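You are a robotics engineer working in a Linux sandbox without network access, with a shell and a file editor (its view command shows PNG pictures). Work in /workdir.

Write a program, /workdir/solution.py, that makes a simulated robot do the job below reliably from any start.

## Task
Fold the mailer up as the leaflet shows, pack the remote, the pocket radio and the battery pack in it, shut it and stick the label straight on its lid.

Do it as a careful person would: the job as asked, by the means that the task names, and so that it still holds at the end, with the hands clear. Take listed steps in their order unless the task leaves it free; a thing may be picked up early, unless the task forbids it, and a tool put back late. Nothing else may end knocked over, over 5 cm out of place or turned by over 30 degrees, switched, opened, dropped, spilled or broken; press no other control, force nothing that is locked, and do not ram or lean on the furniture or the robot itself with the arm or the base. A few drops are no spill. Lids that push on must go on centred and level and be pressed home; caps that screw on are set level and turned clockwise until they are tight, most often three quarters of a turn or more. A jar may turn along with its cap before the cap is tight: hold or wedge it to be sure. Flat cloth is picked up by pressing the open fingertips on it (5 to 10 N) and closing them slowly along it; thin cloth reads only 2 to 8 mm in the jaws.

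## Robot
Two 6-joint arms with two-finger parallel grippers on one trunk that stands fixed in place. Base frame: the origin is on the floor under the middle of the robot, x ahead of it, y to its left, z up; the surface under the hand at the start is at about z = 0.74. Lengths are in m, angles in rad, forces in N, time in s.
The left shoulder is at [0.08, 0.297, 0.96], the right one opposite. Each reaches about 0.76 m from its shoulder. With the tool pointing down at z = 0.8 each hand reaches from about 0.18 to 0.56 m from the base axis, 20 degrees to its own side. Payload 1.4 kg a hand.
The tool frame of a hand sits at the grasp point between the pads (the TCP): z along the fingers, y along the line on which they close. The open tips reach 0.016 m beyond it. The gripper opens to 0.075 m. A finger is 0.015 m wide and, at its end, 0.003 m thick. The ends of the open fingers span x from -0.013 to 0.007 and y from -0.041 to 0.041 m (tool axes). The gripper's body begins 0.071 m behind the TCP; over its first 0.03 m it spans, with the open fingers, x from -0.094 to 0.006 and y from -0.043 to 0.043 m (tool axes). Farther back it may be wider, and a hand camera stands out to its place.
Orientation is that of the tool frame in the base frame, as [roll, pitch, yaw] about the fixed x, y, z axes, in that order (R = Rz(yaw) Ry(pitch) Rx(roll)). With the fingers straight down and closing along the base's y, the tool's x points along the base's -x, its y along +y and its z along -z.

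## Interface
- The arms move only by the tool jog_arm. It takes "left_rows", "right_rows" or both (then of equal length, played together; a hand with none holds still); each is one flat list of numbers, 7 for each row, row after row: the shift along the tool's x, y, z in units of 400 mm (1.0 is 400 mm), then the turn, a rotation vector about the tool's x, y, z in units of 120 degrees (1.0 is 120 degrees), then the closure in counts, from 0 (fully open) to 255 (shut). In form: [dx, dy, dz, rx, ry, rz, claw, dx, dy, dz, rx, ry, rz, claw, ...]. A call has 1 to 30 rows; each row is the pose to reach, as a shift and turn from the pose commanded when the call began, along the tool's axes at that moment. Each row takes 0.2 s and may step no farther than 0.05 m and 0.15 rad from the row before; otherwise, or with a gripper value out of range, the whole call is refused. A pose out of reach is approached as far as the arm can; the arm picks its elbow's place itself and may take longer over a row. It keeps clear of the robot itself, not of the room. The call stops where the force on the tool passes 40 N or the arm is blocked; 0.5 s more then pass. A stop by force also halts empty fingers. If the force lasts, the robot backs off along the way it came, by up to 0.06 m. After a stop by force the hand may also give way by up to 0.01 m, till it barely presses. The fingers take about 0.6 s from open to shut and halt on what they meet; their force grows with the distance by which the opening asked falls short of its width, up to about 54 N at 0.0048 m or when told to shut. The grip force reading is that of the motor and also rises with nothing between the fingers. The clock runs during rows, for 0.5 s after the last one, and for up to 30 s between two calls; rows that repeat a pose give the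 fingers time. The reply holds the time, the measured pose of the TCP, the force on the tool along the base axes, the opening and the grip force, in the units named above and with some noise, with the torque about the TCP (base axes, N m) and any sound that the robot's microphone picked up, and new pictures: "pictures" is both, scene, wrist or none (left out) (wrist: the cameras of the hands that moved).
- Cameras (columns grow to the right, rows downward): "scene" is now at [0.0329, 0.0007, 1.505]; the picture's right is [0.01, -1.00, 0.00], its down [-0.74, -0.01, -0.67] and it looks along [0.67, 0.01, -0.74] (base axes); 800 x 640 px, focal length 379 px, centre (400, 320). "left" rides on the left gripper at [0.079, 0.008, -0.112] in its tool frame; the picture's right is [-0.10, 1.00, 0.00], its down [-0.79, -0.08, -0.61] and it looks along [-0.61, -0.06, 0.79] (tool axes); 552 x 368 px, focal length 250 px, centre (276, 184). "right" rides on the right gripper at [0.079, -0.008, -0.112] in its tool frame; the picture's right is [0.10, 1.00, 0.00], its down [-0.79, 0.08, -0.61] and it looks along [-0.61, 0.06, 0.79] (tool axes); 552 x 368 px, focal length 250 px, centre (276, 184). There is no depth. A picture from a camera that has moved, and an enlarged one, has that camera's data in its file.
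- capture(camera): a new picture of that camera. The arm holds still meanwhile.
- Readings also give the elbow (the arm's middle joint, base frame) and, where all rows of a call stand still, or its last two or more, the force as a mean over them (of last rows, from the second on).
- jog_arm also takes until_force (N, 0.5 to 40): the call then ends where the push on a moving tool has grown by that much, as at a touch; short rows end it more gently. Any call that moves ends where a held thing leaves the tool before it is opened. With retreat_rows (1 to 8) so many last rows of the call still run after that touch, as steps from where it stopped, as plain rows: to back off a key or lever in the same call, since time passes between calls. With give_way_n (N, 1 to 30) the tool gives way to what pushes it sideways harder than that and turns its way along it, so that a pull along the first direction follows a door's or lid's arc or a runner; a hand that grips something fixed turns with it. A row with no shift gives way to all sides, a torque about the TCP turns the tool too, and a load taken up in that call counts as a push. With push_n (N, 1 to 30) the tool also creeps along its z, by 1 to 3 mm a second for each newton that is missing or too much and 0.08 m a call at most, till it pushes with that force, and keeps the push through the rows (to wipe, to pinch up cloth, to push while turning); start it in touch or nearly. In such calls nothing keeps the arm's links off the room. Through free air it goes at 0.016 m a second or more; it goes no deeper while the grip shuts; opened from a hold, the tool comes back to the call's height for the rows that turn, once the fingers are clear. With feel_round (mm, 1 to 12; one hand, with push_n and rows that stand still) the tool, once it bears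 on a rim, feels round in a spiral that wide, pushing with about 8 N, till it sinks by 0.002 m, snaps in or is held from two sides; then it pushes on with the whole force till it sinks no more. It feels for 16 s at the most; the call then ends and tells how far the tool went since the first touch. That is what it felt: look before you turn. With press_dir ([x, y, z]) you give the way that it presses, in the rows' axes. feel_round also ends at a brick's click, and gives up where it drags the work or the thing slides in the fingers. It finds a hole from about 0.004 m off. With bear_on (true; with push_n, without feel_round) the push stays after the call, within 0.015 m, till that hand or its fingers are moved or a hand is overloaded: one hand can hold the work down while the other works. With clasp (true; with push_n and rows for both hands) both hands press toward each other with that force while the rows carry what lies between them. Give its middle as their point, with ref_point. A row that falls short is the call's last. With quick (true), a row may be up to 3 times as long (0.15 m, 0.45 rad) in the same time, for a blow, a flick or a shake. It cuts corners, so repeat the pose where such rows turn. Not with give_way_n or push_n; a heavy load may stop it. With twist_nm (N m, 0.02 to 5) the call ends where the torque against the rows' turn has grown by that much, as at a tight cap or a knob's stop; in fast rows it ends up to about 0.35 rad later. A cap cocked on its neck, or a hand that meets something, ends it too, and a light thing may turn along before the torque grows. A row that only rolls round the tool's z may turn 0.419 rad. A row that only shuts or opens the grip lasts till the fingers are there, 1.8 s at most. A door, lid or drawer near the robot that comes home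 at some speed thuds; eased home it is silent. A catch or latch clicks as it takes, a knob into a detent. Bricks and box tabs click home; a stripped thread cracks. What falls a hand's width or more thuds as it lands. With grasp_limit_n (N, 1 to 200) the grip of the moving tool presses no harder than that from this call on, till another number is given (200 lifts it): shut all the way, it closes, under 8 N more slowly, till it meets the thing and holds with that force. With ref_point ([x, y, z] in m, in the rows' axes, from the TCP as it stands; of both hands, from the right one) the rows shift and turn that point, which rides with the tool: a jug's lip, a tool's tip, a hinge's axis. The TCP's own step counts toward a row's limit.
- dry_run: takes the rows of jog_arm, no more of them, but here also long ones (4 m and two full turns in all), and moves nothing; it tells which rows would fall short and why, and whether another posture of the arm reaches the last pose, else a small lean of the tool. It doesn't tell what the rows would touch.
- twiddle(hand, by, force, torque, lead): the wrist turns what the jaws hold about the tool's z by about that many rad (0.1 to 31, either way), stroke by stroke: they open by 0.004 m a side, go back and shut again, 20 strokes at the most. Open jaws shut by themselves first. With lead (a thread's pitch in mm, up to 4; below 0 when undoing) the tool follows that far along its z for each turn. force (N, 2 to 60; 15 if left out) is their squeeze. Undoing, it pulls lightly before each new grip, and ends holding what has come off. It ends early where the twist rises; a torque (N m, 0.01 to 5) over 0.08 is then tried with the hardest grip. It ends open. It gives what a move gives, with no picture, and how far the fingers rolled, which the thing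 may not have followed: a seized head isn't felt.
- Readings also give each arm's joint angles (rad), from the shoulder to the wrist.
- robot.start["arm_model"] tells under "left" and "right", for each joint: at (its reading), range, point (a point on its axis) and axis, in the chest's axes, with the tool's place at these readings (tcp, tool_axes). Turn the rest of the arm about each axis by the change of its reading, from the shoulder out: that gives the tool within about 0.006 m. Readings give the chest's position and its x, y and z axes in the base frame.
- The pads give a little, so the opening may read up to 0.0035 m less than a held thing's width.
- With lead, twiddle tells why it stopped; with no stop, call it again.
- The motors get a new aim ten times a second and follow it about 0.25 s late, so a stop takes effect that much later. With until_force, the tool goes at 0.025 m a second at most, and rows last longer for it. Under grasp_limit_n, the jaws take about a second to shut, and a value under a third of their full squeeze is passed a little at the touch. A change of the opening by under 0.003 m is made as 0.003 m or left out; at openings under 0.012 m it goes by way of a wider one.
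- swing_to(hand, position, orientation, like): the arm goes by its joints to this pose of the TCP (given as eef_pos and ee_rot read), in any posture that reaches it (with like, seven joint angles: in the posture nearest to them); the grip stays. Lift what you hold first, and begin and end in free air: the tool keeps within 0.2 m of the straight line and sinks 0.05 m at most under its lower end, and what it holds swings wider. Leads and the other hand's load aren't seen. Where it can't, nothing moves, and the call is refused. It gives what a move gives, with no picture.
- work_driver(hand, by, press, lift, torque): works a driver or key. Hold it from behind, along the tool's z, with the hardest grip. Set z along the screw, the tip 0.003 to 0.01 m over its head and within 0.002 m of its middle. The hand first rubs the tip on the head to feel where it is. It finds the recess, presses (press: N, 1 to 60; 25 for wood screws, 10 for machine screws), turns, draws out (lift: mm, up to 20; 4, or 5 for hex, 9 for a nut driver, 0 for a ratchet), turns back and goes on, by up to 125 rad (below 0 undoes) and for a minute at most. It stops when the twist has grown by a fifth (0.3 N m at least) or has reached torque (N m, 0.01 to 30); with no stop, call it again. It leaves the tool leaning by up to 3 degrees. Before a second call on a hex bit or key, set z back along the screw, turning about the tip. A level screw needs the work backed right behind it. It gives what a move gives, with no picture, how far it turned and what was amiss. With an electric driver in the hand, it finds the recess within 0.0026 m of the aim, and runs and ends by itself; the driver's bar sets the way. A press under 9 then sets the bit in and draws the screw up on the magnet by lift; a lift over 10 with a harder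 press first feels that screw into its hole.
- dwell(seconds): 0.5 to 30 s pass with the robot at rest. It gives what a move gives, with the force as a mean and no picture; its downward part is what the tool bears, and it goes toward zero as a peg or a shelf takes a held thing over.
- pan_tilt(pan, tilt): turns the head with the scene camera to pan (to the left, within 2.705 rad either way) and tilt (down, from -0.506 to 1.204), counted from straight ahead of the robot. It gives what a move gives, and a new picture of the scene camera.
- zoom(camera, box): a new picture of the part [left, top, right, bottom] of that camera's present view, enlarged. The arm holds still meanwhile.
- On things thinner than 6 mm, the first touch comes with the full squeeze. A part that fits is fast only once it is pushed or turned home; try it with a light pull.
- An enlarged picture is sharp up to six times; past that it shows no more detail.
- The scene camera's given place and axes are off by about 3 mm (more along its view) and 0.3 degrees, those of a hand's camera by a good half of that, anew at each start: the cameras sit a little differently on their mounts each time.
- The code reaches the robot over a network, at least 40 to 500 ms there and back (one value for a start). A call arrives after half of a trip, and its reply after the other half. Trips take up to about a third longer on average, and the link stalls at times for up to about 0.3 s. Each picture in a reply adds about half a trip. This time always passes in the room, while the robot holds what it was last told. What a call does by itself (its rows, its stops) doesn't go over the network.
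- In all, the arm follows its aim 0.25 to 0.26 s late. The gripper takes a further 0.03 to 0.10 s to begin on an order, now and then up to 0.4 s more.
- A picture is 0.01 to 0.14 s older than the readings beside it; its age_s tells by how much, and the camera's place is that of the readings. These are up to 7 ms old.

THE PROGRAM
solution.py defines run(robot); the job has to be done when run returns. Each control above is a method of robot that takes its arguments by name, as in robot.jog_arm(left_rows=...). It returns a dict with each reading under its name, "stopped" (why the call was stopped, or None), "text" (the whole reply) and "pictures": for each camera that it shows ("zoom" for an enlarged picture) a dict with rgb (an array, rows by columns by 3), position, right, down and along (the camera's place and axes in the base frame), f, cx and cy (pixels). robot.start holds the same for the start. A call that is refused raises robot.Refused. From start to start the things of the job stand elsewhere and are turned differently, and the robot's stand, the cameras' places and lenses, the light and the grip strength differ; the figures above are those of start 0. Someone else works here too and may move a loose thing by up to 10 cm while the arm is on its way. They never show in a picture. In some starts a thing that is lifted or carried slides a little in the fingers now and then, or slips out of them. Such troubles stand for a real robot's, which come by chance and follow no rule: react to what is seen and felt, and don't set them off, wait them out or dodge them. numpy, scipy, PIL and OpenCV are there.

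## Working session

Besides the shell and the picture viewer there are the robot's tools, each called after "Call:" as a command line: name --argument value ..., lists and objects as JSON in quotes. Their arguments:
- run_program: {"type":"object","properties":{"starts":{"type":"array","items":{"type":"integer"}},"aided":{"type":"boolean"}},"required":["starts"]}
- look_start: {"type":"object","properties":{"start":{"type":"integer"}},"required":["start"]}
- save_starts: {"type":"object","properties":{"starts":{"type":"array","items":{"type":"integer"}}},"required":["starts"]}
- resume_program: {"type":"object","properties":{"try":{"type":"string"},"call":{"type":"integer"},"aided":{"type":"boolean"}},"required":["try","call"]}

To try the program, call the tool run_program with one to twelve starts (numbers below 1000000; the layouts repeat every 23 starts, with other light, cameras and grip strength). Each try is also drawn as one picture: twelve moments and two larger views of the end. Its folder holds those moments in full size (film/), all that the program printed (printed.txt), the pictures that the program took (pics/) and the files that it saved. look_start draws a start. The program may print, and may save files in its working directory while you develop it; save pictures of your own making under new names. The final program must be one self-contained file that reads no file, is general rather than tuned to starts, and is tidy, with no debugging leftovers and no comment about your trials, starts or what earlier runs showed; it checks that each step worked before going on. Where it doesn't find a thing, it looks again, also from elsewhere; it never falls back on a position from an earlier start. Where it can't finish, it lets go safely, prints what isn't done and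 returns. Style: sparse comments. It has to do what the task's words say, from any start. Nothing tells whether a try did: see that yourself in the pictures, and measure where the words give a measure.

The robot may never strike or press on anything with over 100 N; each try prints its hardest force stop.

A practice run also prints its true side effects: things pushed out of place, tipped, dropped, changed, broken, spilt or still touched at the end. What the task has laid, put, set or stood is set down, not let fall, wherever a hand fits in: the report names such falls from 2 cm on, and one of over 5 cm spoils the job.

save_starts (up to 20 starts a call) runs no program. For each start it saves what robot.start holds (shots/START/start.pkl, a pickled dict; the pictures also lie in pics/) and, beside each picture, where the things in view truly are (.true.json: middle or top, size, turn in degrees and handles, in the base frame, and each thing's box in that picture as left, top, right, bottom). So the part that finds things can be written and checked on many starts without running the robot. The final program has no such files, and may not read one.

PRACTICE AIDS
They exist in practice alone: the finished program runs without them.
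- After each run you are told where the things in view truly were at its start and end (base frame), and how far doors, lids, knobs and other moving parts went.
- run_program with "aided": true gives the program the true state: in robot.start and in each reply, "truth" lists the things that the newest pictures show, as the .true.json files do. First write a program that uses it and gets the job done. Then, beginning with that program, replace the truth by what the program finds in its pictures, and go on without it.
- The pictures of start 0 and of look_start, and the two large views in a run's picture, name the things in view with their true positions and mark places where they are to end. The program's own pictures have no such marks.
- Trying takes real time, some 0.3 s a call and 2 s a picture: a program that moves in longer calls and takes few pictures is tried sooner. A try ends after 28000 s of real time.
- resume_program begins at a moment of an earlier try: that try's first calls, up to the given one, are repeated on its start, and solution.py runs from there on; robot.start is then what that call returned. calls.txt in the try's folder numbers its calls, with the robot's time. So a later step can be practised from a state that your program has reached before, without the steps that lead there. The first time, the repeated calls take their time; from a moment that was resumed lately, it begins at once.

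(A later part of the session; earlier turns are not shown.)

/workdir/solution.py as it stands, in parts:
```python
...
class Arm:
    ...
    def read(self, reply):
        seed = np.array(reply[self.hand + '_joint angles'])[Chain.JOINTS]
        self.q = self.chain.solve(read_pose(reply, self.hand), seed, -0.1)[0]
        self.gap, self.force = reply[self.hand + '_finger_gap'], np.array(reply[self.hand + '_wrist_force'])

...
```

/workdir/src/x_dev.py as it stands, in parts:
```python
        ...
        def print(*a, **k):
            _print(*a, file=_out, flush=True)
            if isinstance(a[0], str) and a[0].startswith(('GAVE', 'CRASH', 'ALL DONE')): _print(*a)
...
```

```bash
cd /workdir && ls src && python3 build.py tmp/full.py && wc -l solution.py && python3 -c "import ast;ast.parse(open('solution.py').read())" && cat tmp/full.py && cat tmp/strip.py && cat src/k_run.py
```

```text
a_core.py
b_model.py
c_robot.py
d_see.py
d_track.py
e_survey.py
f_plan.py
f_slide.py
g_fold.py
h_shut.py
i_pack.py
j_label.py
k_run.py
x_dev.py
2672 solution.py
def run(robot):
    dev_run(robot, quiet=True)
"""the clean one-file build: python3 tmp/strip.py [out]"""
import glob,re,ast,sys
s=''.join(open(f).read() for f in sorted(glob.glob('/workdir/src/[a-w]_*.py')))
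def sub(a,b='',n=1):
    global s
    assert s.count(a)==n,(a,s.count(a))
    s=s.replace(a,b)
def cut(a,b,new=''):
    global s
    assert s.count(a)==1,(a,s.count(a))
    i=s.index(a); j=s.index(b,i); s=s[:i]+new+s[j:]
cut("    def odd(self, name):","    def swing(")
sub("        self.odd(name)\n"); sub("        self.calls += 1\n"); sub("self.robot, self.calls = robot, 0","self.robot = robot")
cut("            if FORCE_RETRY(","        middle = work_tabs((0.0098")
cut("    if lack[order[0]] > 0.003:\n","    if lack[order[0]] > 0.02")
sub("        return fit.fun[18 + 2 * len(self.fingertips):].reshape(-1, 6)\n"); sub("misfit = arm.calibrate()","arm.calibrate()")
sub("        for a in ways: say(job, a, 'down')\n"); cut("        for a in ways: say(job, a, f'slid","        bot.move({a: [press(a, a.tip, 1)")
s=re.sub(r"(?m)^ +(say|lab|peek|explain|audit|audit_thing)\(.*\)\n","",s)
s=re.sub(r"(?m)^ +print\(('blank'|arm\.hand|'slide'|'places').*\)\n","",s)
ast.parse(s)
open(sys.argv[1] if len(sys.argv)>1 else '/workdir/solution.py','w').write(s)
print(len(s.split('\n')),'lines'); print('\n'.join(l.strip() for l in s.split('\n') if 'print(' in l))


# ---------------------------------------------------------------- the job
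def first_that_suits(job, places, suits):
    """The first of these places for the mailer that passes the test, or else the last."""
    B = job.B
    try:
        for job.B in places:
            if suits(job):
                break
        return job.B
    finally:
        job.B = B


def feeder_room(job, poses, gap):
    """For each pose of the right hand, the room that the feeder leaves it."""
    balls = job.right.balls(job.right.joints_for(np.array(poses))[0], gap)
    return (gap_to_blocks(balls, [job.things['feeder']]) - np.maximum(ROOM, 0)).min(1)


def side_fits(job):
    """Whether the right hand has room to get at the flat side and the back ear."""
    under = [side_pose(job, job.right, (260, 0, 16), 58, 0, *place) for place in ((-15, 12), (-25, 20), (-35, 28))]
    return feeder_room(job, under, 0).max() > 0.012 and feeder_room(job, [job.tool((130, 108, 21), 190, 42, 135)], 0)[0] > 0.004


def roll_fits(job):
    firsts = [roll_stages(job, 50, rolled)[0][:3] for rolled in (45, 110)]
    return all(feeder_room(job, [side_pose(job, job.right, *stage, -25, 20)], stage[2])[0] > 0.003 for stage in firsts)


def turn_for_label(job):
    places = [job.stations['home'] @ pose(rot([0, 0, rad(a)])) for a in (0, 15, 30, -15, 42, -30, 0)]
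    job.stations['last'] = first_that_suits(job, places, label_fits)
    carry(job, job.left, job.stations['last'])


def make_room(job):
    """Choose where to work, move away what lies there, and slide the blank there."""
    work = work_place(job)
    near = station(job, work[1, 3])
    aside = first_that_suits(job, [station(job, y) for y in np.arange(work[1, 3], 0.24, 0.02)], side_fits)
    home = first_that_suits(job, [station(job, y) for y in np.arange(max(0.05, work[1, 3] - 0.05), 0.19, 0.01)], roll_fits)
    job.stations = {'work': work, 'near': near, 'aside': aside, 'home': home}
    blank = np.vstack([FLAT[0][::3], inner_points({})[::2]])
    left_hand = np.array([(-185, 210, 0), (-220, 212, 0), (-260, 215, 0), (-270, -20, 0), (-295, -20, 0)]) / 1000
    box = blank[(abs(blank[:, 0]) < 0.17) & (abs(blank[:, 1]) < 0.1)]
    route = slide_route(job, work)
    busy = [balls_at(B, blank, min(0.022, 0.008 * k)) for k, B in enumerate(route)]
    busy += [balls_at(B, left_hand, vec(28, 38, 48, 32, 32) / 1000) for B in (work, near)] + [balls_at(near, blank, 0.015)]
    busy += [balls_at(B, box, 0.025) for B in (aside, home)]
    print('places', work[:2, 3], near[:2, 3], aside[:2, 3], home[:2, 3])
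    clear_away(job, np.vstack(busy))
    slide_blank(job, work)


def steps(job):
    """What is to be done, where, the hand that holds the box meanwhile, the action, and the least angles that it must leave."""
    left, right = job.bot.arms

    def side(arm, place):
        letter = side_of(job, arm)[1]
        ears = [(f'fold a {arm.hand} ear in', place, other(job, arm), (fold_ear, arm, kind), {kind + letter: 62}) for kind in ('fear', 'bear')]
        return ears + [(f'raise the {arm.hand} side', place, other(job, arm), (crease_side, arm), {'outer' + letter: 35, 'top' + letter: 25})]
    return [
        ('find the things', None, None, (Job.get_ready,), {}),
        ('lay the mailer straight', None, None, (make_room,), {}),
        ('crease the front wall', 'work', None, (crease_front,), {'front': 15}),
        ('crease the back wall', 'work', None, (raise_back,), {'back': 30}),
        ('raise the front wall', 'work', None, (raise_front, left, 2), {'front': 62}),
        ('raise the back wall', 'near', None, (overfold_back,), {'back': 85}),
        ('lean the lid back', 'near', right, (lean_back, left, 'back', 66, 1), {}),
        *side(left, 'near'),
        *side(right, 'aside'),
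        ('stand the back wall up', 'home', left, (stand_up, right, 'back', 101, 82, 0), {}),
        ('lock the right side', 'home', left, (latch_side, right), {'topR': 80}),
        ('lean the wings clear', 'home', right, (lean_back, left, 'lid', -36, 4), {}),
        ('lock the left side', 'home', right, (latch_side, left), {'topL': 80}),
        ('open the lid wide', 'home', right, (lean_back, left, 'lid', -50, 4), {}),
        *[('pack the ' + name, 'home', None, (pack, name), {}) for name in PACKING],
        ('stand the lid up', 'home', right, (stand_up, left, 'lid', 22, 0, 2), {'lid': -8}),
        ('fold the left wing', 'home', right, (fold_wing, left), {'wingL': 78}),
        ('fold the tuck flap', 'home', left, (fold_flap, right), {}),
        ('fold the right wing', 'home', left, (fold_wing, right), {'wingR': 78}),
        ('turn the box for the label', None, left, (turn_for_label,), {}),
        ('shut the lid', 'last', None, (shut_lid,), {'lid': 86}),
        ('stick the label on', None, None, (stick_label,), {}),
        ('press the label down', None, None, (press_label,), {})]


def meets_leaflet(job):
    return job.angles['back'] < 15 and leaflet_gap(job, job.B) < 0.003


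def bring(job, place, holder):
    """See that the mailer is at its place and held as it should be."""
    if holder:
        hold_with(job, holder)
    if place and holder:
        carry(job, holder, job.stations[place])
    elif place and not near_to(job.B, job.stations[place], 0.015 if meets_leaflet(job) else 0.04, 7):
        if job.angles['front'] < 55:
            slide_blank(job, job.stations[place])
        elif job.angles['lid'] < 35:
            carry(job, job.left if job.B[1, 3] > 0 else job.right, job.stations[place])
    hold_with(job, holder)


def draw_back(job, arm):
    """Open the fingers a little, and draw the hand back along them as far as it has room."""
    bot = job.bot
    bot.glide({arm: [(arm.q, arm.claw)]})
    bot.grip({arm: claw_for(arm.gap + 0.016)}, grasp_limit_n=200)
    beside, way = other(job, arm), []
    for length in np.arange(0.02, 0.125, 0.02):
        q = arm.joints_for(shifted(arm.now, length * (0.3 * UP - arm.now[:3, 2])), arm.q)[0]
        balls = arm.balls(q, arm.gap)
        near = FIXED[1:] + [block for name, block in job.things.items() if name not in PACKING]
        if way and min(gap_to_blocks(balls, near).min(), gap_to_balls(balls, beside.balls(beside.q, beside.gap)).min()) < 0.005:
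            break
        way.append((q, arm.claw))
    bot.glide({arm: way})


def withdraw(job):
    """Take the working hand out while the other still holds, then let go; park both."""
    bot, holder = job.bot, job.holder
    if holder and holder.hand in bot.aims:
        bot.glide({holder: bot.aims[holder.hand]})
    job.holder, bot.aims = None, {}
    for arm in sorted(bot.arms, key=lambda a: (a is holder, a.hand not in bot.moved)):
        if apart(arm.now, rest_pose(arm))[0] > 0.05:
            if arm is holder and near_to(arm.now, arm.held, 0.015, 15):
                unclamp(job, arm)
            else:
                draw_back(job, arm)
    job.free_view()


def look_again(job, before, least):
    """After a mishap, a step's folds may be as they were before it or as it should leave them."""
    names = [n for n in FOLDS if n in least or abs(job.angles[n] - before[n]) > 8]
    job.look(failed={n: before[n] for n in names}, **{n: max(job.angles[n], least.get(n, -90) + 4) for n in names})


def insist(job, what, place, holder, action, least):
    """Do a step until a look shows that it has worked."""
    lack, lost, job.mishaps = np.inf, False, 0
    for job.tries in range(12 if action[0] is crease_front else 6):
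        try:
            if lost:
                withdraw(job)
                if job.B is not None and action[0] is not Job.get_ready:
                    look_again(job, before, least)
            lost, before = True, dict(job.angles)
            bring(job, place, holder)
            action[0](job, *action[1:])
            lack, lost = max([a - job.angles[n] for n, a in least.items()], default=0), False
            if lack <= 0:
                return
            print(f'{what}: {lack:.0f} degrees short')
        except (Trouble, job.bot.robot.Refused) as trouble:
            job.mishaps += 1
            print(f'{what}: {trouble}')
    if lost or lack > 8:
        raise Trouble(what)


def run(robot):
    job = Job(robot)
    todo = steps(job)
    try:
        while todo:
            insist(job, *todo[0])
            del todo[0]
    except Trouble:
        print('Not done: ' + ', '.join(step[0] for step in todo))
    try:
        withdraw(job)
    except (Trouble, robot.Refused) as trouble:
        print(f'The hands are not parked: {trouble}')
```

```bash
cd /workdir && cat src/x_dev.py && V=1 timeout 200 python3 tmp/fake2.py 1 6 2>&1 | tail -40
```

```text
import pickle as _pickle, base64 as _b64, zlib as _zlib, time as _time, traceback as _tb
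from PIL import Image as _Image
np.set_printoptions(precision=4, suppress=True, linewidth=200)
def save(name, obj):
    _pickle.dump(obj, open(name + '.pkl', 'wb'))
def savepic(name, pic):
    _Image.fromarray(pic['rgb'] if isinstance(pic, dict) else pic).save(name + '.png')
def _plain(o):
    return {k: v for k, v in o.__dict__.items() if k not in ('robot', 'bot', 'left', 'right', 'arms', 'chain', 'reply', 'head', 'holder', 'rgb', 'tints')}
def _state(job):
    bot = job.bot
    return dict(job=_plain(job), holder=job.holder and job.holder.hand, bot=_plain(bot), arms=[_plain(a) for a in bot.arms], chains=[a.chain.__dict__ for a in bot.arms],
                head=_plain(bot.head), calls=bot.calls)
def checkpoint(job, name):
    save(f'ck_{name}', _state(job))
    print('CHECKPOINT', name, 'call', job.bot.calls, 'clock', _log[-1]['clock'] if _log else 0, 'real %.0f' % (_time.time() - _t0), flush=True)
def restore(robot, d=None):
    d = d or _pickle.loads(_zlib.decompress(_b64.b64decode(STATE)))
    def make(cls, dd):
        o = cls.__new__(cls); o.__dict__.update(dd); return o
    job = make(Job, d['job']); bot = job.bot = make(Robot, d['bot']); bot.robot = robot
    bot.arms = tuple(make(Arm, a) for a in d['arms']); bot.left, bot.right = job.left, job.right = bot.arms
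    for a, c in zip(bot.arms, d['chains']): a.chain = make(Chain, c)
    bot.head = make(View, d['head']); bot.reply = robot and robot.start
    bot.__dict__.setdefault('moved', ()); bot.__dict__.setdefault('clicks', 0); bot.__dict__.setdefault('aims', {}); job.__dict__.setdefault('tries', 0); job.__dict__.setdefault('mishaps', 0); job.__dict__.setdefault('disputed', np.eye(4))
    for a in bot.arms: a.__dict__.setdefault('trim', np.zeros(3)); a.__dict__.setdefault('adrift', False)
    job.holder = d.get('holder') and getattr(job, d['holder'])
    return job
NAMES = {'front wall': 'front', 'back wall': 'back', 'lid': 'lid', 'tuck flap': 'flap'}
for _s, _S in (('left', 'L'), ('right', 'R')):
    for _a, _b in (('front ear', 'fear'), ('back ear', 'bear'), ('lid wing', 'wing'), ('outer wall', 'outer'), ('wall top', 'top'), ('inner wall', 'inner')): NAMES[_s + ' ' + _a] = _b + _S
def truth(reply):
    return {t['name'].replace('mailer ', '').replace('pocket ', ''): t for t in reply.get('truth') or []}
def angles_of(reply):
    return {NAMES[n]: t['now'] for n, t in truth(reply).items() if n in NAMES and 'now' in t}
_t0, _log, _shots, _said = _time.time(), [], [], {}
_call = Robot.call
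def _logged(self, name, **args):
    r = _call(self, name, **args)
    if 'left_eef_pos' in r:
        _log.append(dict(n=self.calls, name=name, clock=r.get('clock'), truth=r.get('truth'), stopped=r['stopped'], text=r['text'][-200:],
                         **{a.hand: dict(q=a.q, order=a.order, aim_q=a.aim_q, F=a.force, gap=a.gap, grip=r[a.hand + '_gripper_force']) for a in self.arms}))
    return r
Robot.call = _logged
def news(reply):
    """the true angles that changed since they were last printed"""
    out = {n: round(a) for n, a in angles_of(reply).items() if abs(a - _said.get(n, 0)) > 2.5}
    _said.update(out)
    return ' '.join(f'{n}={a}' for n, a in out.items())
def _box(reply):
    m = truth(reply).get('mailer')
    return '(%.0f %.0f %.0f%s)' % (m['centre'][0] * 1e3, m['centre'][1] * 1e3, m['yaw'], ' t%d' % m['tilt'] if m['tilt'] else '') if m else ''
def _f(v):
    return '[' + ' '.join('%.0f' % x for x in v) + ']'
def say(job, a, tag, point=(0, 0, TIP)):
    r = job.bot.reply; at = lambda T: _f(apply(inv(job.B) @ T, point) * 1e3)
    print(job.bot.calls, tag, a.hand[0], at(a.now), 'aim', at(a.aim), 'F', _f(a.force @ job.B[:3, :3]), _box(r), news(r))
def _shot(im, name):
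    out = np.zeros((288, 360, 3), np.uint8); h = round(360 * im.shape[0] / im.shape[1])
    out[:h] = cv2.resize(im, (360, h), interpolation=cv2.INTER_AREA)[:288]
    cv2.putText(out, name, (4, 18), 0, 0.55, (255, 255, 0), 2)
    _shots.append(out)
    k = (len(_shots) - 1) // 16
    S = _shots[16 * k:]; S = S + [0 * out] * (-len(S) % 4)
    cv2.imwrite(f'sheet{k}.jpg', np.vstack([np.hstack(S[i:i + 4]) for i in range(0, len(S), 4)])[..., ::-1])
def _keep(job, view, **more):
    cv2.imwrite(f'v{job.bot.calls}.png', view.rgb[..., ::-1])
    save(f'v{job.bot.calls}', dict(view=_plain(view), truth=job.bot.reply.get('truth'), state=_state(job), **more))
def audit(job, view, prior, spread, x, expected, share, clear, attempt):
    r = job.bot.reply; m = truth(r).get('mailer'); true = angles_of(r); est = dict(zip(FOLDS, np.degrees(x[3:])))
    err = _f([(x[0] - m['centre'][0]) * 1e3, (x[1] - m['centre'][1]) * 1e3, wrap(np.degrees(x[2]) - m['yaw'], 360)]) if m else ''
    bad = ' '.join(f'{n}:{est[n]:.0f}/{true.get(n, np.nan):.0f}' for n in FOLDS if n in expected or abs(est[n] - true.get(n, est[n])) > 6)
    print(job.bot.calls, f'LOOK{len(_shots)} try {attempt} share {share:.2f}', '' if clear else 'unclear', 'at', _f([x[0] * 1e3, x[1] * 1e3, np.degrees(x[2])]), 'moved', _f((x - prior)[:3] * [1e3, 1e3, 57.3]), 'err', err, bad, '|', news(r))
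    im = view.rgb.copy()
    for T, plate in zip(panel_frames(flat_pose(*x[:3]), est).values(), PLATES):
        cv2.polylines(im, [view.project(apply(T, plate[1::2])).round().astype(np.int32)], True, (0, 255, 0), 1)
    _shot(im, f'{len(_shots)} @{job.bot.calls} ' + ' '.join(expected)); _keep(job, view, prior=prior, spread=spread, x=x, expected=expected)
def audit_thing(job, view, name, F, slid=None):
    t = truth(job.bot.reply).get(name); im = view.rgb.copy()
    if F is not None:
        cv2.polylines(im, [view.project(apply(F, block_corners(SIZES[name])[:4])).round().astype(np.int32)], True, (0, 255, 0), 1)
    print(job.bot.calls, f'THING{len(_shots)}', name, None if F is None else _f([*F[:2, 3] * 1e3, np.degrees(yaw_of(F))]), 'true', t and (_f([*np.array(t['centre']) * 1e3, t['yaw'], t['tilt']])), '' if slid is None else 'slid %.0f' % (slid * 1e3))
    _shot(im, f'{len(_shots)} @{job.bot.calls} {name}'); _keep(job, view, name=name, F=F)
def peek(job, name, p=(0, 50, 60), s=0.2):
    v = job.bot.overview(apply(job.B, [vec(*p) / 1000 + s * vec(a, b, 0) for a in (-1, 1) for b in (-1, 1)]), 0.0)
    _shot(v.rgb, f'{len(_shots)} @{job.bot.calls} {name}'); _keep(job, v)
    print(job.bot.calls, f'PEEK{len(_shots) - 1}', name, _box(job.bot.reply), news(job.bot.reply))
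def lab(job, tag, F=None):
    peek(job, tag, (20, 0, 75) if F is None else apply(inv(job.B), F[:3, 3]) * 1000, 0.11); t = truth(job.bot.reply).get('label', {})
    print('   label', [t.get(k) for k in ('centre', 'yaw', 'tilt', 'foot_top_z')], job.right.gap)
def explain(job, name, arm, option, room, slack, balls, states, skip, avoid):
    names = ['table', 'stand'] + [n for n in job.things if n not in skip] + [n for n in PANELS if n not in skip for _ in range(1 + n.startswith('wing'))]
    worst = []
    for k, state in enumerate(states or [None] * len(balls)):
        for n, b in zip(names, blocks(job, state, skip)):
            g = gap_to_blocks(balls[k], [b]) - ROOM; worst.append((g.min(), n, k, g.argmin()))
    if avoid is not None:
        g = gap_to_balls(balls, avoid) - 0.012; k, i = np.unravel_index(g.argmin(), g.shape); worst.append((g.min(), 'arm', k, i))
    seen = {}
    for g, n, k, i in sorted(worst):
        if g < 0.002 and n not in seen: seen[n] = '%s:%.0f@%d/%s' % (n, g * 1e3, k, 'arm%d' % i if i < 10 else 'body%d' % (i - 10) if i < 10 + len(BODY_BALLS) else 'fin%d' % ((i - 10 - len(BODY_BALLS)) % len(FINGER_BALLS)))
    print('  choose', name, arm.hand[0], [round(float(o), 3) for o in option], 'room %.0f slack %.2f' % (room * 1e3, slack), *list(seen.values())[:4])
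_print, _brief = print, []
def dev_run(robot, first=0, last=99, job=None, quiet=False):
    global print
    if quiet:
        _out = open('log.txt', 'w')
        def print(*a, **k):
            _print(*a, file=_out, flush=True)
            if isinstance(a[0], str) and a[0].startswith(('GAVE', 'CRASH', 'ALL DONE')): _print(*a)
    job = job or (restore(robot) if first else Job(robot))
    try:
        for k, step in list(enumerate(steps(job)))[first:last]:
            print(f'== STEP {k} {step[0]}')
            insist(job, *step)
            checkpoint(job, k + 1)
        if last >= len(steps(job)): withdraw(job); print('ALL DONE')
    except Trouble as t:
        print('GAVE UP', t, [f'{f.name}:{f.lineno}' for f in _tb.extract_tb(t.__traceback__)][1:])
    except Exception:
        print('CRASH', _tb.format_exc()[-900:])
    finally:
        save('log', _log)
    return job
def FORCE_RETRY(job, arm, gap):
    return False
     THING 80 right 38 [ 309. -174.  768.   13.] -10 tip [ 280. -116.  695.]
   call 80 rows 1 ['left'] joint 48 arms 230 stand 8 things -10 <<<<<<
     THING 81 right 38 [ 309. -174.  768.   13.] -10 tip [ 280. -116.  695.]
   call 81 rows 1 ['left'] joint 48 arms 229 stand 8 things -10 <<<<<<
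     THING 82 right 38 [ 309. -174.  768.   13.] -10 tip [ 280. -116.  695.]
     THING 82 right 38 [ 309. -174.  768.   13.] -10 tip [ 280. -116.  695.]
   call 82 rows 3 ['left'] joint 48 arms 220 stand 8 things -10 <<<<<<
     THING 83 right 38 [ 309. -174.  768.   13.] -10 tip [ 280. -116.  695.]
     THING 83 right 38 [ 309. -174.  768.   13.] -10 tip [ 280. -116.  695.]
   call 83 rows 2 ['left'] joint 48 arms 221 stand 8 things -10 <<<<<<
     THING 84 right 38 [ 309. -174.  768.   13.] -10 tip [ 280. -116.  695.]
     THING 84 right 38 [ 309. -174.  768.   13.] -10 tip [ 280. -116.  695.]
     THING 84 right 38 [ 309. -174.  768.   13.] -10 tip [ 280. -116.  695.]
     THING 84 right 38 [ 309. -174.  768.   13.] -10 tip [ 280. -116.  695.]
   call 84 rows 6 ['left'] joint 48 arms 221 stand 8 things -10 <<<<<<
     THING 85 right 38 [ 309. -174.  768.   13.] -10 tip [ 280. -116.  695.]
     THING 85 right 38 [ 309. -174.  768.   13.] -10 tip [ 280. -116.  695.]
     THING 85 right 38 [ 309. -174.  768.   13.] -10 tip [ 280. -116.  695.]
     THING 85 right 38 [ 309. -174.  768.   13.] -10 tip [ 280. -116.  695.]
   call 85 rows 6 ['left'] joint 48 arms 221 stand 8 things -10 <<<<<<
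     THING 86 right 38 [ 309. -174.  768.   13.] -10 tip [ 280. -116.  695.]
     THING 86 right 38 [ 309. -174.  768.   13.] -10 tip [ 280. -116.  695.]
     THING 86 right 38 [ 309. -174.  768.   13.] -10 tip [ 280. -116.  695.]
     THING 86 right 38 [ 309. -174.  768.   13.] -10 tip [ 280. -116.  695.]
   call 86 rows 6 ['left'] joint 48 arms 221 stand 8 things -10 <<<<<<
     THING 87 right 38 [ 309. -174.  768.   13.] -10 tip [ 280. -116.  695.]
     THING 87 right 38 [ 309. -174.  768.   13.] -10 tip [ 280. -116.  695.]
     THING 87 right 38 [ 309. -174.  768.   13.] -10 tip [ 280. -116.  695.]
     THING 87 right 38 [ 309. -174.  768.   13.] -10 tip [ 280. -116.  695.]
   call 87 rows 6 ['left'] joint 48 arms 221 stand 8 things -10 <<<<<<
     THING 88 right 38 [ 309. -174.  768.   13.] -10 tip [ 280. -116.  695.]
     THING 88 right 38 [ 309. -174.  768.   13.] -10 tip [ 280. -116.  695.]
     THING 88 right 38 [ 309. -174.  768.   13.] -10 tip [ 280. -116.  695.]
     THING 88 right 38 [ 309. -174.  768.   13.] -10 tip [ 280. -116.  695.]
     THING 88 right 38 [ 309. -174.  768.   13.] -10 tip [ 280. -116.  695.]
     THING 88 right 38 [ 309. -174.  768.   13.] -10 tip [ 280. -116.  695.]
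   call 88 rows 11 ['left'] joint 28 arms 226 stand 8 things -10 <<<<<<
     THING 89 right 38 [ 329. -157.  786.   13.] -9 tip [306. -93. 716.]
   call 89 rows 4 ['right'] joint 28 arms 260 stand 28 things -9 <<<<<<
sim time 204 calls 89 looks 6 cpu 8
```

```bash
cd /workdir && grep -n "def overfold_back" -A62 src/g_fold.py && grep -n "def hold_down" -A32 src/*.py
```

```text
215:def overfold_back(job):
216-    """Draw the lid over by its far end, where that takes little force; slide down to the back wall and press that till its crease has set."""
217-    bot, left, right = job.bot, job.left, job.right
218-    start, deeper = job.angles['back'] - 12, np.clip(job.angles['wingL'] - 10, 0, 22)
219-    slopes = np.maximum((start, start + 22, 82, 105, 135, 128, 128), start + 12 * np.arange(7).clip(0, 3))
220-
221-    def at(k, *values):
222-        return np.interp(k, range(7), values)
223-
224-    def radius(k):
225-        return at(k, 140, 145, 185, 210, 200, 130, 56)
226-
227-    def tip(k, turn, tilt, roll, nearer, angle=None):
228-        nearer *= np.clip(3 - k, 0, 1)
229-        point = behind_back(at(k, deeper - 118, deeper - 104, -60, -58, -55, -40, -25), angle or at(k, *slopes), radius(k) - nearer, 3)
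230-        azimuth = at(k, 22, 15, 0, -8, -15, -20, -25) + turn * np.clip(k / 2 - 0.7, 0, 1) + 0.3 * nearer
231-        return job.tool(point, azimuth, at(k, 58, 60, 60, tilt - 2, tilt - 12, 38, 30), at(k, -90, -90, *[roll] * 5))
232-
233-    def press(k, force, angle=None, drag=0.0):
234-        slope = angle or at(k, *slopes)
235-        inward_push = job.way(at(k, 0, 1.5, 1.5, 0, 0, 0, 0), 0, 0)
236-        return tip(k, *option, angle), force * (job.normal('back', back=slope) + drag * job.normal('back', back=slope + 90)) + inward_push
237-
238-    def reached():
239-        _, y, z = job.tip_of(left) - vec(0, 64, 1.5)
240-        return np.hypot(y, z), 180 - np.degrees(np.arctan2(z, -y) - np.arcsin(4 / max(np.hypot(y, z), 20)))
241-    ks, after = np.arange(0, 6.1, 0.5), ((6, 153), (6, 140), (5.5, 125), (4.8, 110), (3.6, 95), (2.6, 82))
242-    states = [{'back': max(start + 12, at(k, *slopes) + 3)} for k in ks] + [{'back': min(angle + 6, 153)} for _, angle in after]
243-    option, swept = choose(job, left, lambda *o: [tip(k, *o) for k in ks] + [tip(k, *o, angle) for k, angle in after],
244-                           ((0, 8, -8, 16, 24), (58, 50, 65), (-90, -60, -120, -30), (0, 12, 24)), states, name='the lid')
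245-    hold_down(job, right, (205, 195), (10, -10), (180, 165, 195, 150), swept, states[:-5], OPEN, (35, 20, 10, 42), (0, 180),
246-              first=(shifted(tip(0, *option), job.way(-0.05, 0, 0)), SHUT))
247-    bot.move({left: [left.pressing(*press(k, min(k, 2))) for k in ks[:9]]}, speed=0.12)
248-    say(job, left, f'over {reached()}')
249-    for k in (4.4, 4.85, 5.2, 5.5, 5.7, 5.9, 6, 6, 6, 6):
250-        bot.steer({left: press(k, 450 / radius(k), drag=0.6)}, speed=0.08)
251-        say(job, left, f'slide {radius(k):.0f} {_f(reached())} trim {_f(left.trim * 1e3)}')
252-        if k == 6 and reached()[0] < 61:
253-            break
254-    for angle in (140, 150, 156, 156, 156, 156):
255-        bot.steer({left: press(6, 9, angle)}, 0.6, speed=0.05, rest=5 * (angle > 150))
256-        say(job, left, f'pressed {_f(reached())} trim {_f(left.trim * 1e3)}')
257-    bot.move({left: [tip(k, *option, angle) for k, angle in after[1:]]})
258-    let_go(job, right)
259-    job.look(failed={'back': start + 12, 'bearL': 0, 'bearR': 0, 'wingL': 25}, back=92, bearL=-30, bearR=-30, lid=0, front=job.angles['front'])
260-    if job.angles['front'] < 38:
261-        raise_front(job, left, 1)
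262-
263-
264-def raise_front(job, arm, passes):
265-    """One open finger gets under the creased front wall and pushes it over."""
266-    bot, holder = job.bot, other(job, arm)
267-    need_front_crease(job)
268-    for last, ys, gap in ((86, (-8, 0), 0.075), (140, (25, 32), 0.045))[:passes]:
269-        arc = np.linspace(job.angles['front'] - 6, last, 6)
270-        states = [{'front': a + 3} for a in arc]
271-        option, swept = choose(job, arm, lambda *o: [front_pad(job, arm, a, *o) for a in arc], ((20, 15, 10, 25), (35, 20, 50), (20, 12)), states, 0.075, name='the front wall')
272-        hold_down(job, holder, (30, 50, 70), ys, (180,), swept, states, claw_for(gap), (35, 28, 42, 20), (0, 180),
273-                  first=(shifted(front_pad(job, arm, arc[0], *option), job.way(0, -0.015, 0.003)), OPEN))
274-        bot.move({arm: front_pad(job, arm, arc[0], *option), holder: holder.pressing(holder.held, job.way(0, -3, -17))})
275-        bot.move({arm: [front_push(job, arm, a, *option) for a in np.linspace(arc[0], last, 11)[1:]]}, speed=0.1)
276-        say(job, arm, f'front {last}')
277-        bot.wait(4)
src/g_fold.py:21:def hold_down(job, arm, xs, ys, azimuths, avoid, states, claw=SHUT, tilts=(35, 20, 45, 10), rolls=(0, 180, -30, 30, -60, 60, -90, 90), first=None, z=CARD * 1000, force=17):
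src/g_fold.py-22-    """Press the card on the table, clear of the other hand's stroke; that hand goes to `first` meanwhile."""
src/g_fold.py-23-    def stroke(x, y, *turn):
src/g_fold.py-24-        return [inward(job, arm, (x, y, z + 2), *turn)] * len(states)
src/g_fold.py-25-    option, _ = choose(job, arm, stroke, (xs, ys, azimuths, tilts, rolls), states, gap_for(claw), avoid, 'a place to hold the mailer')
src/g_fold.py-26-    arm.held = stroke(*option)[0]
src/g_fold.py-27-    go_both(job, {arm: (shifted(arm.held, 0.025 * UP), claw), **({other(job, arm): first} if first else {})})
src/g_fold.py-28-    job.bot.move({arm: [shifted(arm.held, h * UP) for h in (0.008, 0.003, -0.001)] + [arm.pressing(arm.held, -f * UP) for f in (2.5, 4, force)]}, speed=0.1)
src/g_fold.py-29-    say(job, arm, 'hold')
src/g_fold.py-30-
src/g_fold.py-31-
src/g_fold.py-32-def let_go(job, arm, lift=0.025):
src/g_fold.py-33-    job.bot.move({arm: [arm.held, shifted(arm.held, lift * UP)]})
src/g_fold.py-34-
src/g_fold.py-35-
src/g_fold.py-36-def clamp_pose(job, arm, out, z, stands):
src/g_fold.py-37-    """Once the box stands, the hand stays above what lies in it and off the lid's folds."""
src/g_fold.py-38-    return inward(job, arm, (52, -64 - out, max(z, 35 + z / 2)), 180, 42) if stands else inward(job, arm, (20, -64 - out, z), 180, 30)
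src/g_fold.py-39-
src/g_fold.py-40-
src/g_fold.py-41-def clamp(job, arm):
src/g_fold.py-42-    """Take the front wall by its faces, stand it upright and press it on the table."""
src/g_fold.py-43-    stands = 'front' in job.locked
src/g_fold.py-44-    out, gap = (0, 0.026) if stands else (33 * cos(job.angles['front']), 0.075)
src/g_fold.py-45-    go(job, arm, clamp_pose(job, arm, out, 85, stands), claw_for(gap))
src/g_fold.py-46-    job.bot.move({arm: [clamp_pose(job, arm, out, 14, stands), (clamp_pose(job, arm, out, 11, stands), claw_for(min(gap, 0.045)))]})
src/g_fold.py-47-    job.bot.move({arm: (clamp_pose(job, arm, 0, 10, stands), SHUT)}, speed=0.02, rest=6, grasp_limit_n=35)
src/g_fold.py-48-    say(job, arm, f'clamped {arm.gap}')
src/g_fold.py-49-    if not 0.0005 < arm.gap < 0.007:
src/g_fold.py-50-        raise Trouble('the front wall is not in the fingers')
src/g_fold.py-51-    arm.held, job.holder = shifted(clamp_pose(job, arm, 0, 10, stands), -0.004 * UP), arm
src/g_fold.py-52-    job.bot.move({arm: arm.pressing(arm.held, -15 * UP)}, speed=0.1)
src/g_fold.py-53-    job.angles['front'] = 89
```

```bash
cd /workdir && sed -i 's/hold_down(job, right, (205, 195), (10, -10), (180, 165, 195, 150), swept/hold_down(job, right, (205, 195), (10, -10), (180, 165, 195, 150, 210, 135), swept/' src/g_fold.py && python3 build.py tmp/full.py && (timeout 100 python3 tmp/fake2.py 1 6 2>&1 | tail -8 & timeout 100 python3 tmp/fake2.py 22 6 2>&1 | tail -8; wait) ; python3 tmp/strip.py /tmp/clean.py
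```

```text
   call 83 rows 2 ['left'] joint 48 arms 221 stand 8 things -10 <<<<<<
   call 84 rows 6 ['left'] joint 48 arms 221 stand 8 things -10 <<<<<<
   call 85 rows 6 ['left'] joint 48 arms 221 stand 8 things -10 <<<<<<
   call 86 rows 6 ['left'] joint 48 arms 221 stand 8 things -10 <<<<<<
   call 87 rows 6 ['left'] joint 48 arms 221 stand 8 things -10 <<<<<<
   call 88 rows 11 ['left'] joint 28 arms 226 stand 8 things -10 <<<<<<
   call 89 rows 4 ['right'] joint 28 arms 260 stand 28 things -9 <<<<<<
sim time 204 calls 89 looks 6 cpu 9
   call 83 rows 3 ['left'] joint 42 arms 176 stand 140 things -7 <<<<<<
   call 84 rows 2 ['left'] joint 42 arms 175 stand 140 things -7 <<<<<<
   call 85 rows 6 ['left'] joint 42 arms 171 stand 140 things -7 <<<<<<
   call 86 rows 6 ['left'] joint 42 arms 171 stand 140 things -7 <<<<<<
   call 87 rows 6 ['left'] joint 42 arms 171 stand 140 things -7 <<<<<<
   call 88 rows 6 ['left'] joint 42 arms 171 stand 140 things -7 <<<<<<
   call 89 rows 11 ['left'] joint 38 arms 182 stand 140 things -7 <<<<<<
sim time 213 calls 90 looks 9 cpu 9
2473 lines
print(f'{what}: {lack:.0f} degrees short')
print(f'{what}: {trouble}')
print('Not done: ' + ', '.join(step[0] for step in todo))
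print(f'The hands are not parked: {trouble}')
```

```bash
cd /workdir && sed -i 's/(180, 165, 195, 150, 210, 135), swept/(180, 165, 195, 150), swept/' src/g_fold.py && python3 build.py tmp/full.py && cp -r src tmp/src_v9 && python3 -c "
for s in (70,73,77,79,80,83,85,86,87,88,89,90): print(s, s%23, end='; ')" && ls runs | tail -14
```

```text
70 1; 73 4; 77 8; 79 10; 80 11; 83 14; 85 16; 86 17; 87 18; 88 19; 89 20; 90 21; 061_start39
061_start42
062_start47
062_start50
062_start54
062_start56
062_start57
062_start60
062_start62
062_start63
062_start64
062_start65
062_start66
062_start67
```

Call:
run_program --starts '[69,70,72,74,75,77,78,82,85,87,90,91]' --aided true

```text
start 69: the program ran to its end; ended at 1074 s after 492 calls; force stops 0; side effects: none; picture: runs/063_start69/film.png
truly, at the start (base frame, m): mailer middle [0.492, 0.056, 0.741], turned 19.0 degrees; remote middle [0.486, 0.502, 0.748], turned -87.0 degrees; mailer inside top [0.49, 0.06, 0.743], turned 19.0 degrees; pocket radio middle [0.659, 0.389, 0.749], turned 9.0 degrees; battery pack middle [0.619, 0.3, 0.748], turned -148.0 degrees; label middle [0.426, -0.313, 0.815], turned -71.0 degrees; label feeder middle [0.451, -0.304, 0.777], turned -71.0 degrees; mailer left lid wing middle [0.318, 0.199, 0.741], turned to 0.0 degrees (shut 90.0, open 0.0); mailer tuck flap middle [0.398, 0.322, 0.741], turned to -0.0 degrees (shut 90.0, open 0.0); mailer lid middle [0.428, 0.236, 0.741], turned to 0.0 degrees (shut 90.0, open 0.0); mailer left back ear middle [0.339, 0.103, 0.741], turned to 0.0 degrees (shut 90.0, open 0.0); mailer back wall middle [0.46, 0.147, 0.741], turned to -0.0 degrees (shut 90.0, open 0.0); mailer right lid wing middle [0.537, 0.276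, 0.741], turned to 0.0 degrees (shut 90.0, open 0.0); mailer left outer wall middle [0.364, 0.011, 0.741], turned to 0.0 degrees (shut 90.0, open 0.0); mailer left wall top middle [0.33, -0.001, 0.741], turned to 0.0 degrees (shut 90.0, open 0.0); mailer left inner wall middle [0.296, -0.013, 0.741], turned to 0.0 degrees (shut 90.0, open 0.0)
truly, at the end (base frame, m): mailer middle [0.379, 0.043, 0.741], turned -93.0 degrees; remote middle [0.419, 0.038, 0.751], turned 87.0 degrees; pocket radio middle [0.359, 0.02, 0.752], turned -94.0 degrees; battery pack middle [0.36, 0.096, 0.751], turned 87.0 degrees; label middle [0.387, 0.02, 0.806], turned -92.0 degrees; label feeder middle [0.451, -0.304, 0.777], turned -71.0 degrees; mailer left wall top middle [0.383, 0.143, 0.807], turned to 81.6 degrees (shut 90.0, open 0.0); mailer left front ear middle [0.348, 0.145, 0.773], turned to 89.6 degrees (shut 90.0, open 0.0); mailer left outer wall middle [0.384, 0.147, 0.774], turned to 89.6 degrees (shut 90.0, open 0.0); mailer left inner wall middle [0.383, 0.14, 0.775], turned to 97.7 degrees (shut 90.0, open 0.0); mailer left lid wing middle [0.384, 0.136, 0.78], turned to 89.1 degrees (shut 90.0, open 0.0)
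truly, parts that move: mailer left lid wing turns from 90 (shut) to 0 (open) degrees: 0 at the start, -1.8 to 148.3 on the way, 89.1 at the end; mailer tuck flap turns from 90 (shut) to 0 (open) degrees: -0 at the start, -0 to 121.5 on the way, 88.1 at the end; mailer lid turns from 90 (shut) to 0 (open) degrees: 0 at the start, -42.6 to 91.5 on the way, 91.5 at the end; mailer left back ear turns from 90 (shut) to 0 (open) degrees: 0 at the start, -38.9 to 150.6 on the way, 89.6 at the end; mailer back wall turns from 90 (shut) to 0 (open) degrees: -0 at the start, -0.8 to 151.4 on the way, 90.7 at the end; mailer right lid wing turns from 90 (shut) to 0 (open) degrees: 0 at the start, -10.2 to 140.7 on the way, 89.1 at the end; mailer left outer wall turns from 90 (shut) to 0 (open) degrees: 0 at the start, 0 to 90.4 on the way, 89.6 at the end; mailer left wall top turns from 90 (shut) to 0 (open) degrees: 0 at the start, -0.1 to 99.8 on the way, 81.6 at the end
ALL DONE

start 70: the program ran to its end; ended at 289 s after 122 calls; force stops 0; side effects: none; picture: runs/063_start70/film.png
truly, at the start (base frame, m): mailer middle [0.403, 0.129, 0.741], turned -123.0 degrees; remote middle [0.476, 0.436, 0.748], turned -10.0 degrees; mailer inside top [0.406, 0.127, 0.743], turned -123.0 degrees; pocket radio middle [0.316, 0.432, 0.749], turned -54.0 degrees; battery pack middle [0.642, 0.488, 0.748], turned 87.0 degrees; label middle [0.345, -0.22, 0.815], turned -88.0 degrees; mailer right wall top middle [0.308, -0.015, 0.741], turned to 0.0 degrees (shut 90.0, open 0.0); mailer right outer wall middle [0.328, 0.015, 0.741], turned to 0.0 degrees (shut 90.0, open 0.0); mailer right inner wall middle [0.289, -0.044, 0.741], turned to 0.0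 degrees (shut 90.0, open 0.0); mailer right front ear middle [0.253, 0.074, 0.741], turned to -0.0 degrees (shut 90.0, open 0.0); mailer right back ear middle [0.412, -0.031, 0.741], turned to 0.0 degrees (shut 90.0, open 0.0); mailer front wall middle [0.323, 0.182, 0.741], turned to 0.0 degrees (shut 90.0, open 0.0); mailer left front ear middle [0.394, 0.289, 0.741], turned to -0.0 degrees (shut 90.0, open 0.0); mailer back wall middle [0.484, 0.076, 0.741], turned to -0.0 degrees (shut 90.0, open 0.0); label feeder middle [0.371, -0.219, 0.777], turned -88.0 degrees; mailer left outer wall middle [0.478, 0.242, 0.741], turned to 0.0 degrees (shut 90.0, open 0.0)
truly, at the end (base frame, m): mailer middle [0.41, 0.133, 0.742], turned -95.0 degrees; remote middle [0.427, 0.496, 0.748], turned -45.0 degrees; mailer inside top [0.414, 0.133, 0.743], turned -95.0 degrees; pocket radio middle [0.306, 0.542, 0.749], turned -90.0 degrees; battery pack middle [0.642, 0.488, 0.748], turned 87.0 degrees; label middle [0.345, -0.22, 0.815], turned -88.0 degrees; mailer left front ear middle [0.351, 0.267, 0.772], turned to -1.0 degrees (shut 90.0, open 0.0); label feeder middle [0.371, -0.219, 0.777], turned -88.0 degrees; mailer left inner wall middle [0.427, 0.34, 0.742], turned to -0.0 degrees (shut 90.0, open 0.0); mailer left wall top middle [0.424, 0.304, 0.742], turned to 0.2 degrees (shut 90.0, open 0.0); mailer left outer wall middle [0.421, 0.269, 0.742], turned to 0.0 degrees (shut 90.0, open 0.0); mailer front wall middle [0.34, 0.139, 0.773], turned to 79.2 degrees (shut 90.0, open 0.0); mailer left back ear middle [0.508, 0.254, 0.762], turned to 0.0 degrees (shut 90.0, open 0.0)
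truly, parts that move: mailer right wall top turns from 90 (shut) to 0 (open) degrees: 0 at the start, -0.2 to 0 on the way, -0.1 at the end; mailer right outer wall turns from 90 (shut) to 0 (open) degrees: 0 at the start, 0 to 0.5 on the way, 0.1 at the end; mailer right inner wall turns from 90 (shut) to 0 (open) degrees: 0 at the start, 0 to 0.2 on the way, 0 at the end; mailer right front ear turns from 90 (shut) to 0 (open) degrees: -0 at the start, -4.8 to -0 on the way, -1 at the end; mailer right back ear turns from 90 (shut) to 0 (open) degrees: 0 at the start, 0 to 0 on the way, 0 at the end; mailer front wall turns from 90 (shut) to 0 (open) degrees: 0 at the start, 0 to 137.1 on the way, 79.2 at the end; mailer left front ear turns from 90 (shut) to 0 (open) degrees: -0 at the start, -4.8 to 0.1 on the way, -1 at the end; mailer back wall turns from 90 (shut) to 0 (open) degrees: -0 at the start, -0.7 to 90.2 on the way, 41.4 at the end
GAVE UP raise the back wall ['insist:2527']

start 72: the program ran to its end; ended at 1016 s after 486 calls; force stops 0; side effects: none; picture: runs/063_start72/film.png
truly, at the start (base frame, m): mailer middle [0.404, -0.04, 0.741], turned -107.0 degrees; remote middle [0.347, 0.434, 0.748], turned -176.0 degrees; mailer inside top [0.408, -0.041, 0.743], turned -107.0 degrees; pocket radio middle [0.389, 0.29, 0.749], turned 164.0 degrees; battery pack middle [0.504, 0.275, 0.748], turned 28.0 degrees; label middle [0.454, -0.355, 0.815], turned -108.0 degrees; mailer left front ear middle [0.35, 0.111, 0.741], turned to -0.0 degrees (shut 90.0, open 0.0); mailer left inner wall middle [0.463, 0.159, 0.741], turned to 0.0 degrees (shut 90.0, open 0.0); label feeder middle [0.479, -0.363, 0.777], turned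 -108.0 degrees; mailer left wall top middle [0.453, 0.125, 0.741], turned to 0.0 degrees (shut 90.0, open 0.0); mailer right inner wall middle [0.345, -0.238, 0.741], turned to 0.0 degrees (shut 90.0, open 0.0); mailer left outer wall middle [0.443, 0.091, 0.741], turned to 0.0 degrees (shut 90.0, open 0.0); mailer right wall top middle [0.355, -0.204, 0.741], turned to 0.0 degrees (shut 90.0, open 0.0); mailer right outer wall middle [0.365, -0.17, 0.741], turned to 0.0 degrees (shut 90.0, open 0.0); mailer left back ear middle [0.532, 0.056, 0.741], turned to 0.0 degrees (shut 90.0, open 0.0); mailer front wall middle [0.312, -0.012, 0.741], turned to 0.0 degrees (shut 90.0, open 0.0)
truly, at the end (base frame, m): mailer middle [0.402, 0.053, 0.741], turned -89.0 degrees; remote middle [0.442, 0.052, 0.751], turned 92.0 degrees; mailer inside top [0.406, 0.053, 0.743], turned -89.0 degrees; pocket radio middle [0.386, 0.024, 0.752], turned 91.0 degrees; battery pack middle [0.382, 0.101, 0.751], turned -90.0 degrees; label middle [0.411, 0.032, 0.806], turned -89.0 degrees; label feeder middle [0.479, -0.363, 0.777], turned -108.0 degrees; mailer left wall top middle [0.401, 0.153, 0.807], turned to 84.2 degrees (shut 90.0, open 0.0); mailer left front ear middle [0.365, 0.153, 0.773], turned to 89.6 degrees (shut 90.0, open 0.0); mailer left outer wall middle [0.401, 0.157, 0.774], turned to 89.6 degrees (shut 90.0, open 0.0); mailer left inner wall middle [0.401, 0.15, 0.775], turned to 95.1 degrees (shut 90.0, open 0.0); mailer left lid wing middle [0.401, 0.145, 0.78], turned to 90.7 degrees (shut 90.0, open 0.0)
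truly, parts that move: mailer left front ear turns from 90 (shut) to 0 (open) degrees: -0 at the start, -4.7 to 151.4 on the way, 89.6 at the end; mailer left inner wall turns from 90 (shut) to 0 (open) degrees: 0 at the start, 0 to 107.3 on the way, 95.1 at the end; mailer left wall top turns from 90 (shut) to 0 (open) degrees: 0 at the start, 0 to 99.6 on the way, 84.2 at the end; mailer right inner wall turns from 90 (shut) to 0 (open) degrees: 0 at the start, 0 to 109.8 on the way, 97.5 at the end; mailer left outer wall turns from 90 (shut) to 0 (open) degrees: 0 at the start, 0 to 90.4 on the way, 89.6 at the end; mailer right wall top turns from 90 (shut) to 0 (open) degrees: 0 at the start, -0.5 to 97.7 on the way, 81.8 at the end; mailer right outer wall turns from 90 (shut) to 0 (open) degrees: 0 at the start, -0.6 to 90.4 on the way, 89.6 at the end; mailer left back ear turns from 90 (shut) to 0 (open) degrees: 0 at the start, -22.7 to 147.6 on the way, 89.6 at the end
ALL DONE

start 74: the program ran to its end; ended at 1236 s after 590 calls; force stops 0; side effects: none; picture: runs/063_start74/film.png
truly, at the start (base frame, m): mailer middle [0.365, -0.052, 0.741], turned -82.0 degrees; remote middle [0.586, 0.256, 0.748], turned 99.0 degrees; mailer inside top [0.369, -0.051, 0.743], turned -82.0 degrees; pocket radio middle [0.322, 0.414, 0.749], turned 83.0 degrees; battery pack middle [0.488, 0.218, 0.748], turned -44.0 degrees; label middle [0.594, -0.294, 0.815], turned -107.0 degrees; mailer front wall middle [0.27, -0.065, 0.741], turned to 0.0 degrees (shut 90.0, open 0.0); mailer right front ear middle [0.289, -0.192, 0.741], turned to -0.0 degrees (shut 90.0, open 0.0); mailer right outer wall middle [0.384, -0.186, 0.741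], turned to 0.0 degrees (shut 90.0, open 0.0); mailer right wall top middle [0.389, -0.222, 0.741], turned to 0.0 degrees (shut 90.0, open 0.0); mailer back wall middle [0.461, -0.038, 0.741], turned to -0.0 degrees (shut 90.0, open 0.0); mailer right inner wall middle [0.394, -0.257, 0.741], turned to 0.0 degrees (shut 90.0, open 0.0); mailer right back ear middle [0.477, -0.166, 0.741], turned to 0.0 degrees (shut 90.0, open 0.0); mailer left front ear middle [0.253, 0.062, 0.741], turned to -0.0 degrees (shut 90.0, open 0.0); mailer left outer wall middle [0.346, 0.083, 0.741], turned to 0.0 degrees (shut 90.0, open 0.0); mailer left wall top middle [0.341, 0.119, 0.741], turned to 0.0 degrees (shut 90.0, open 0.0)
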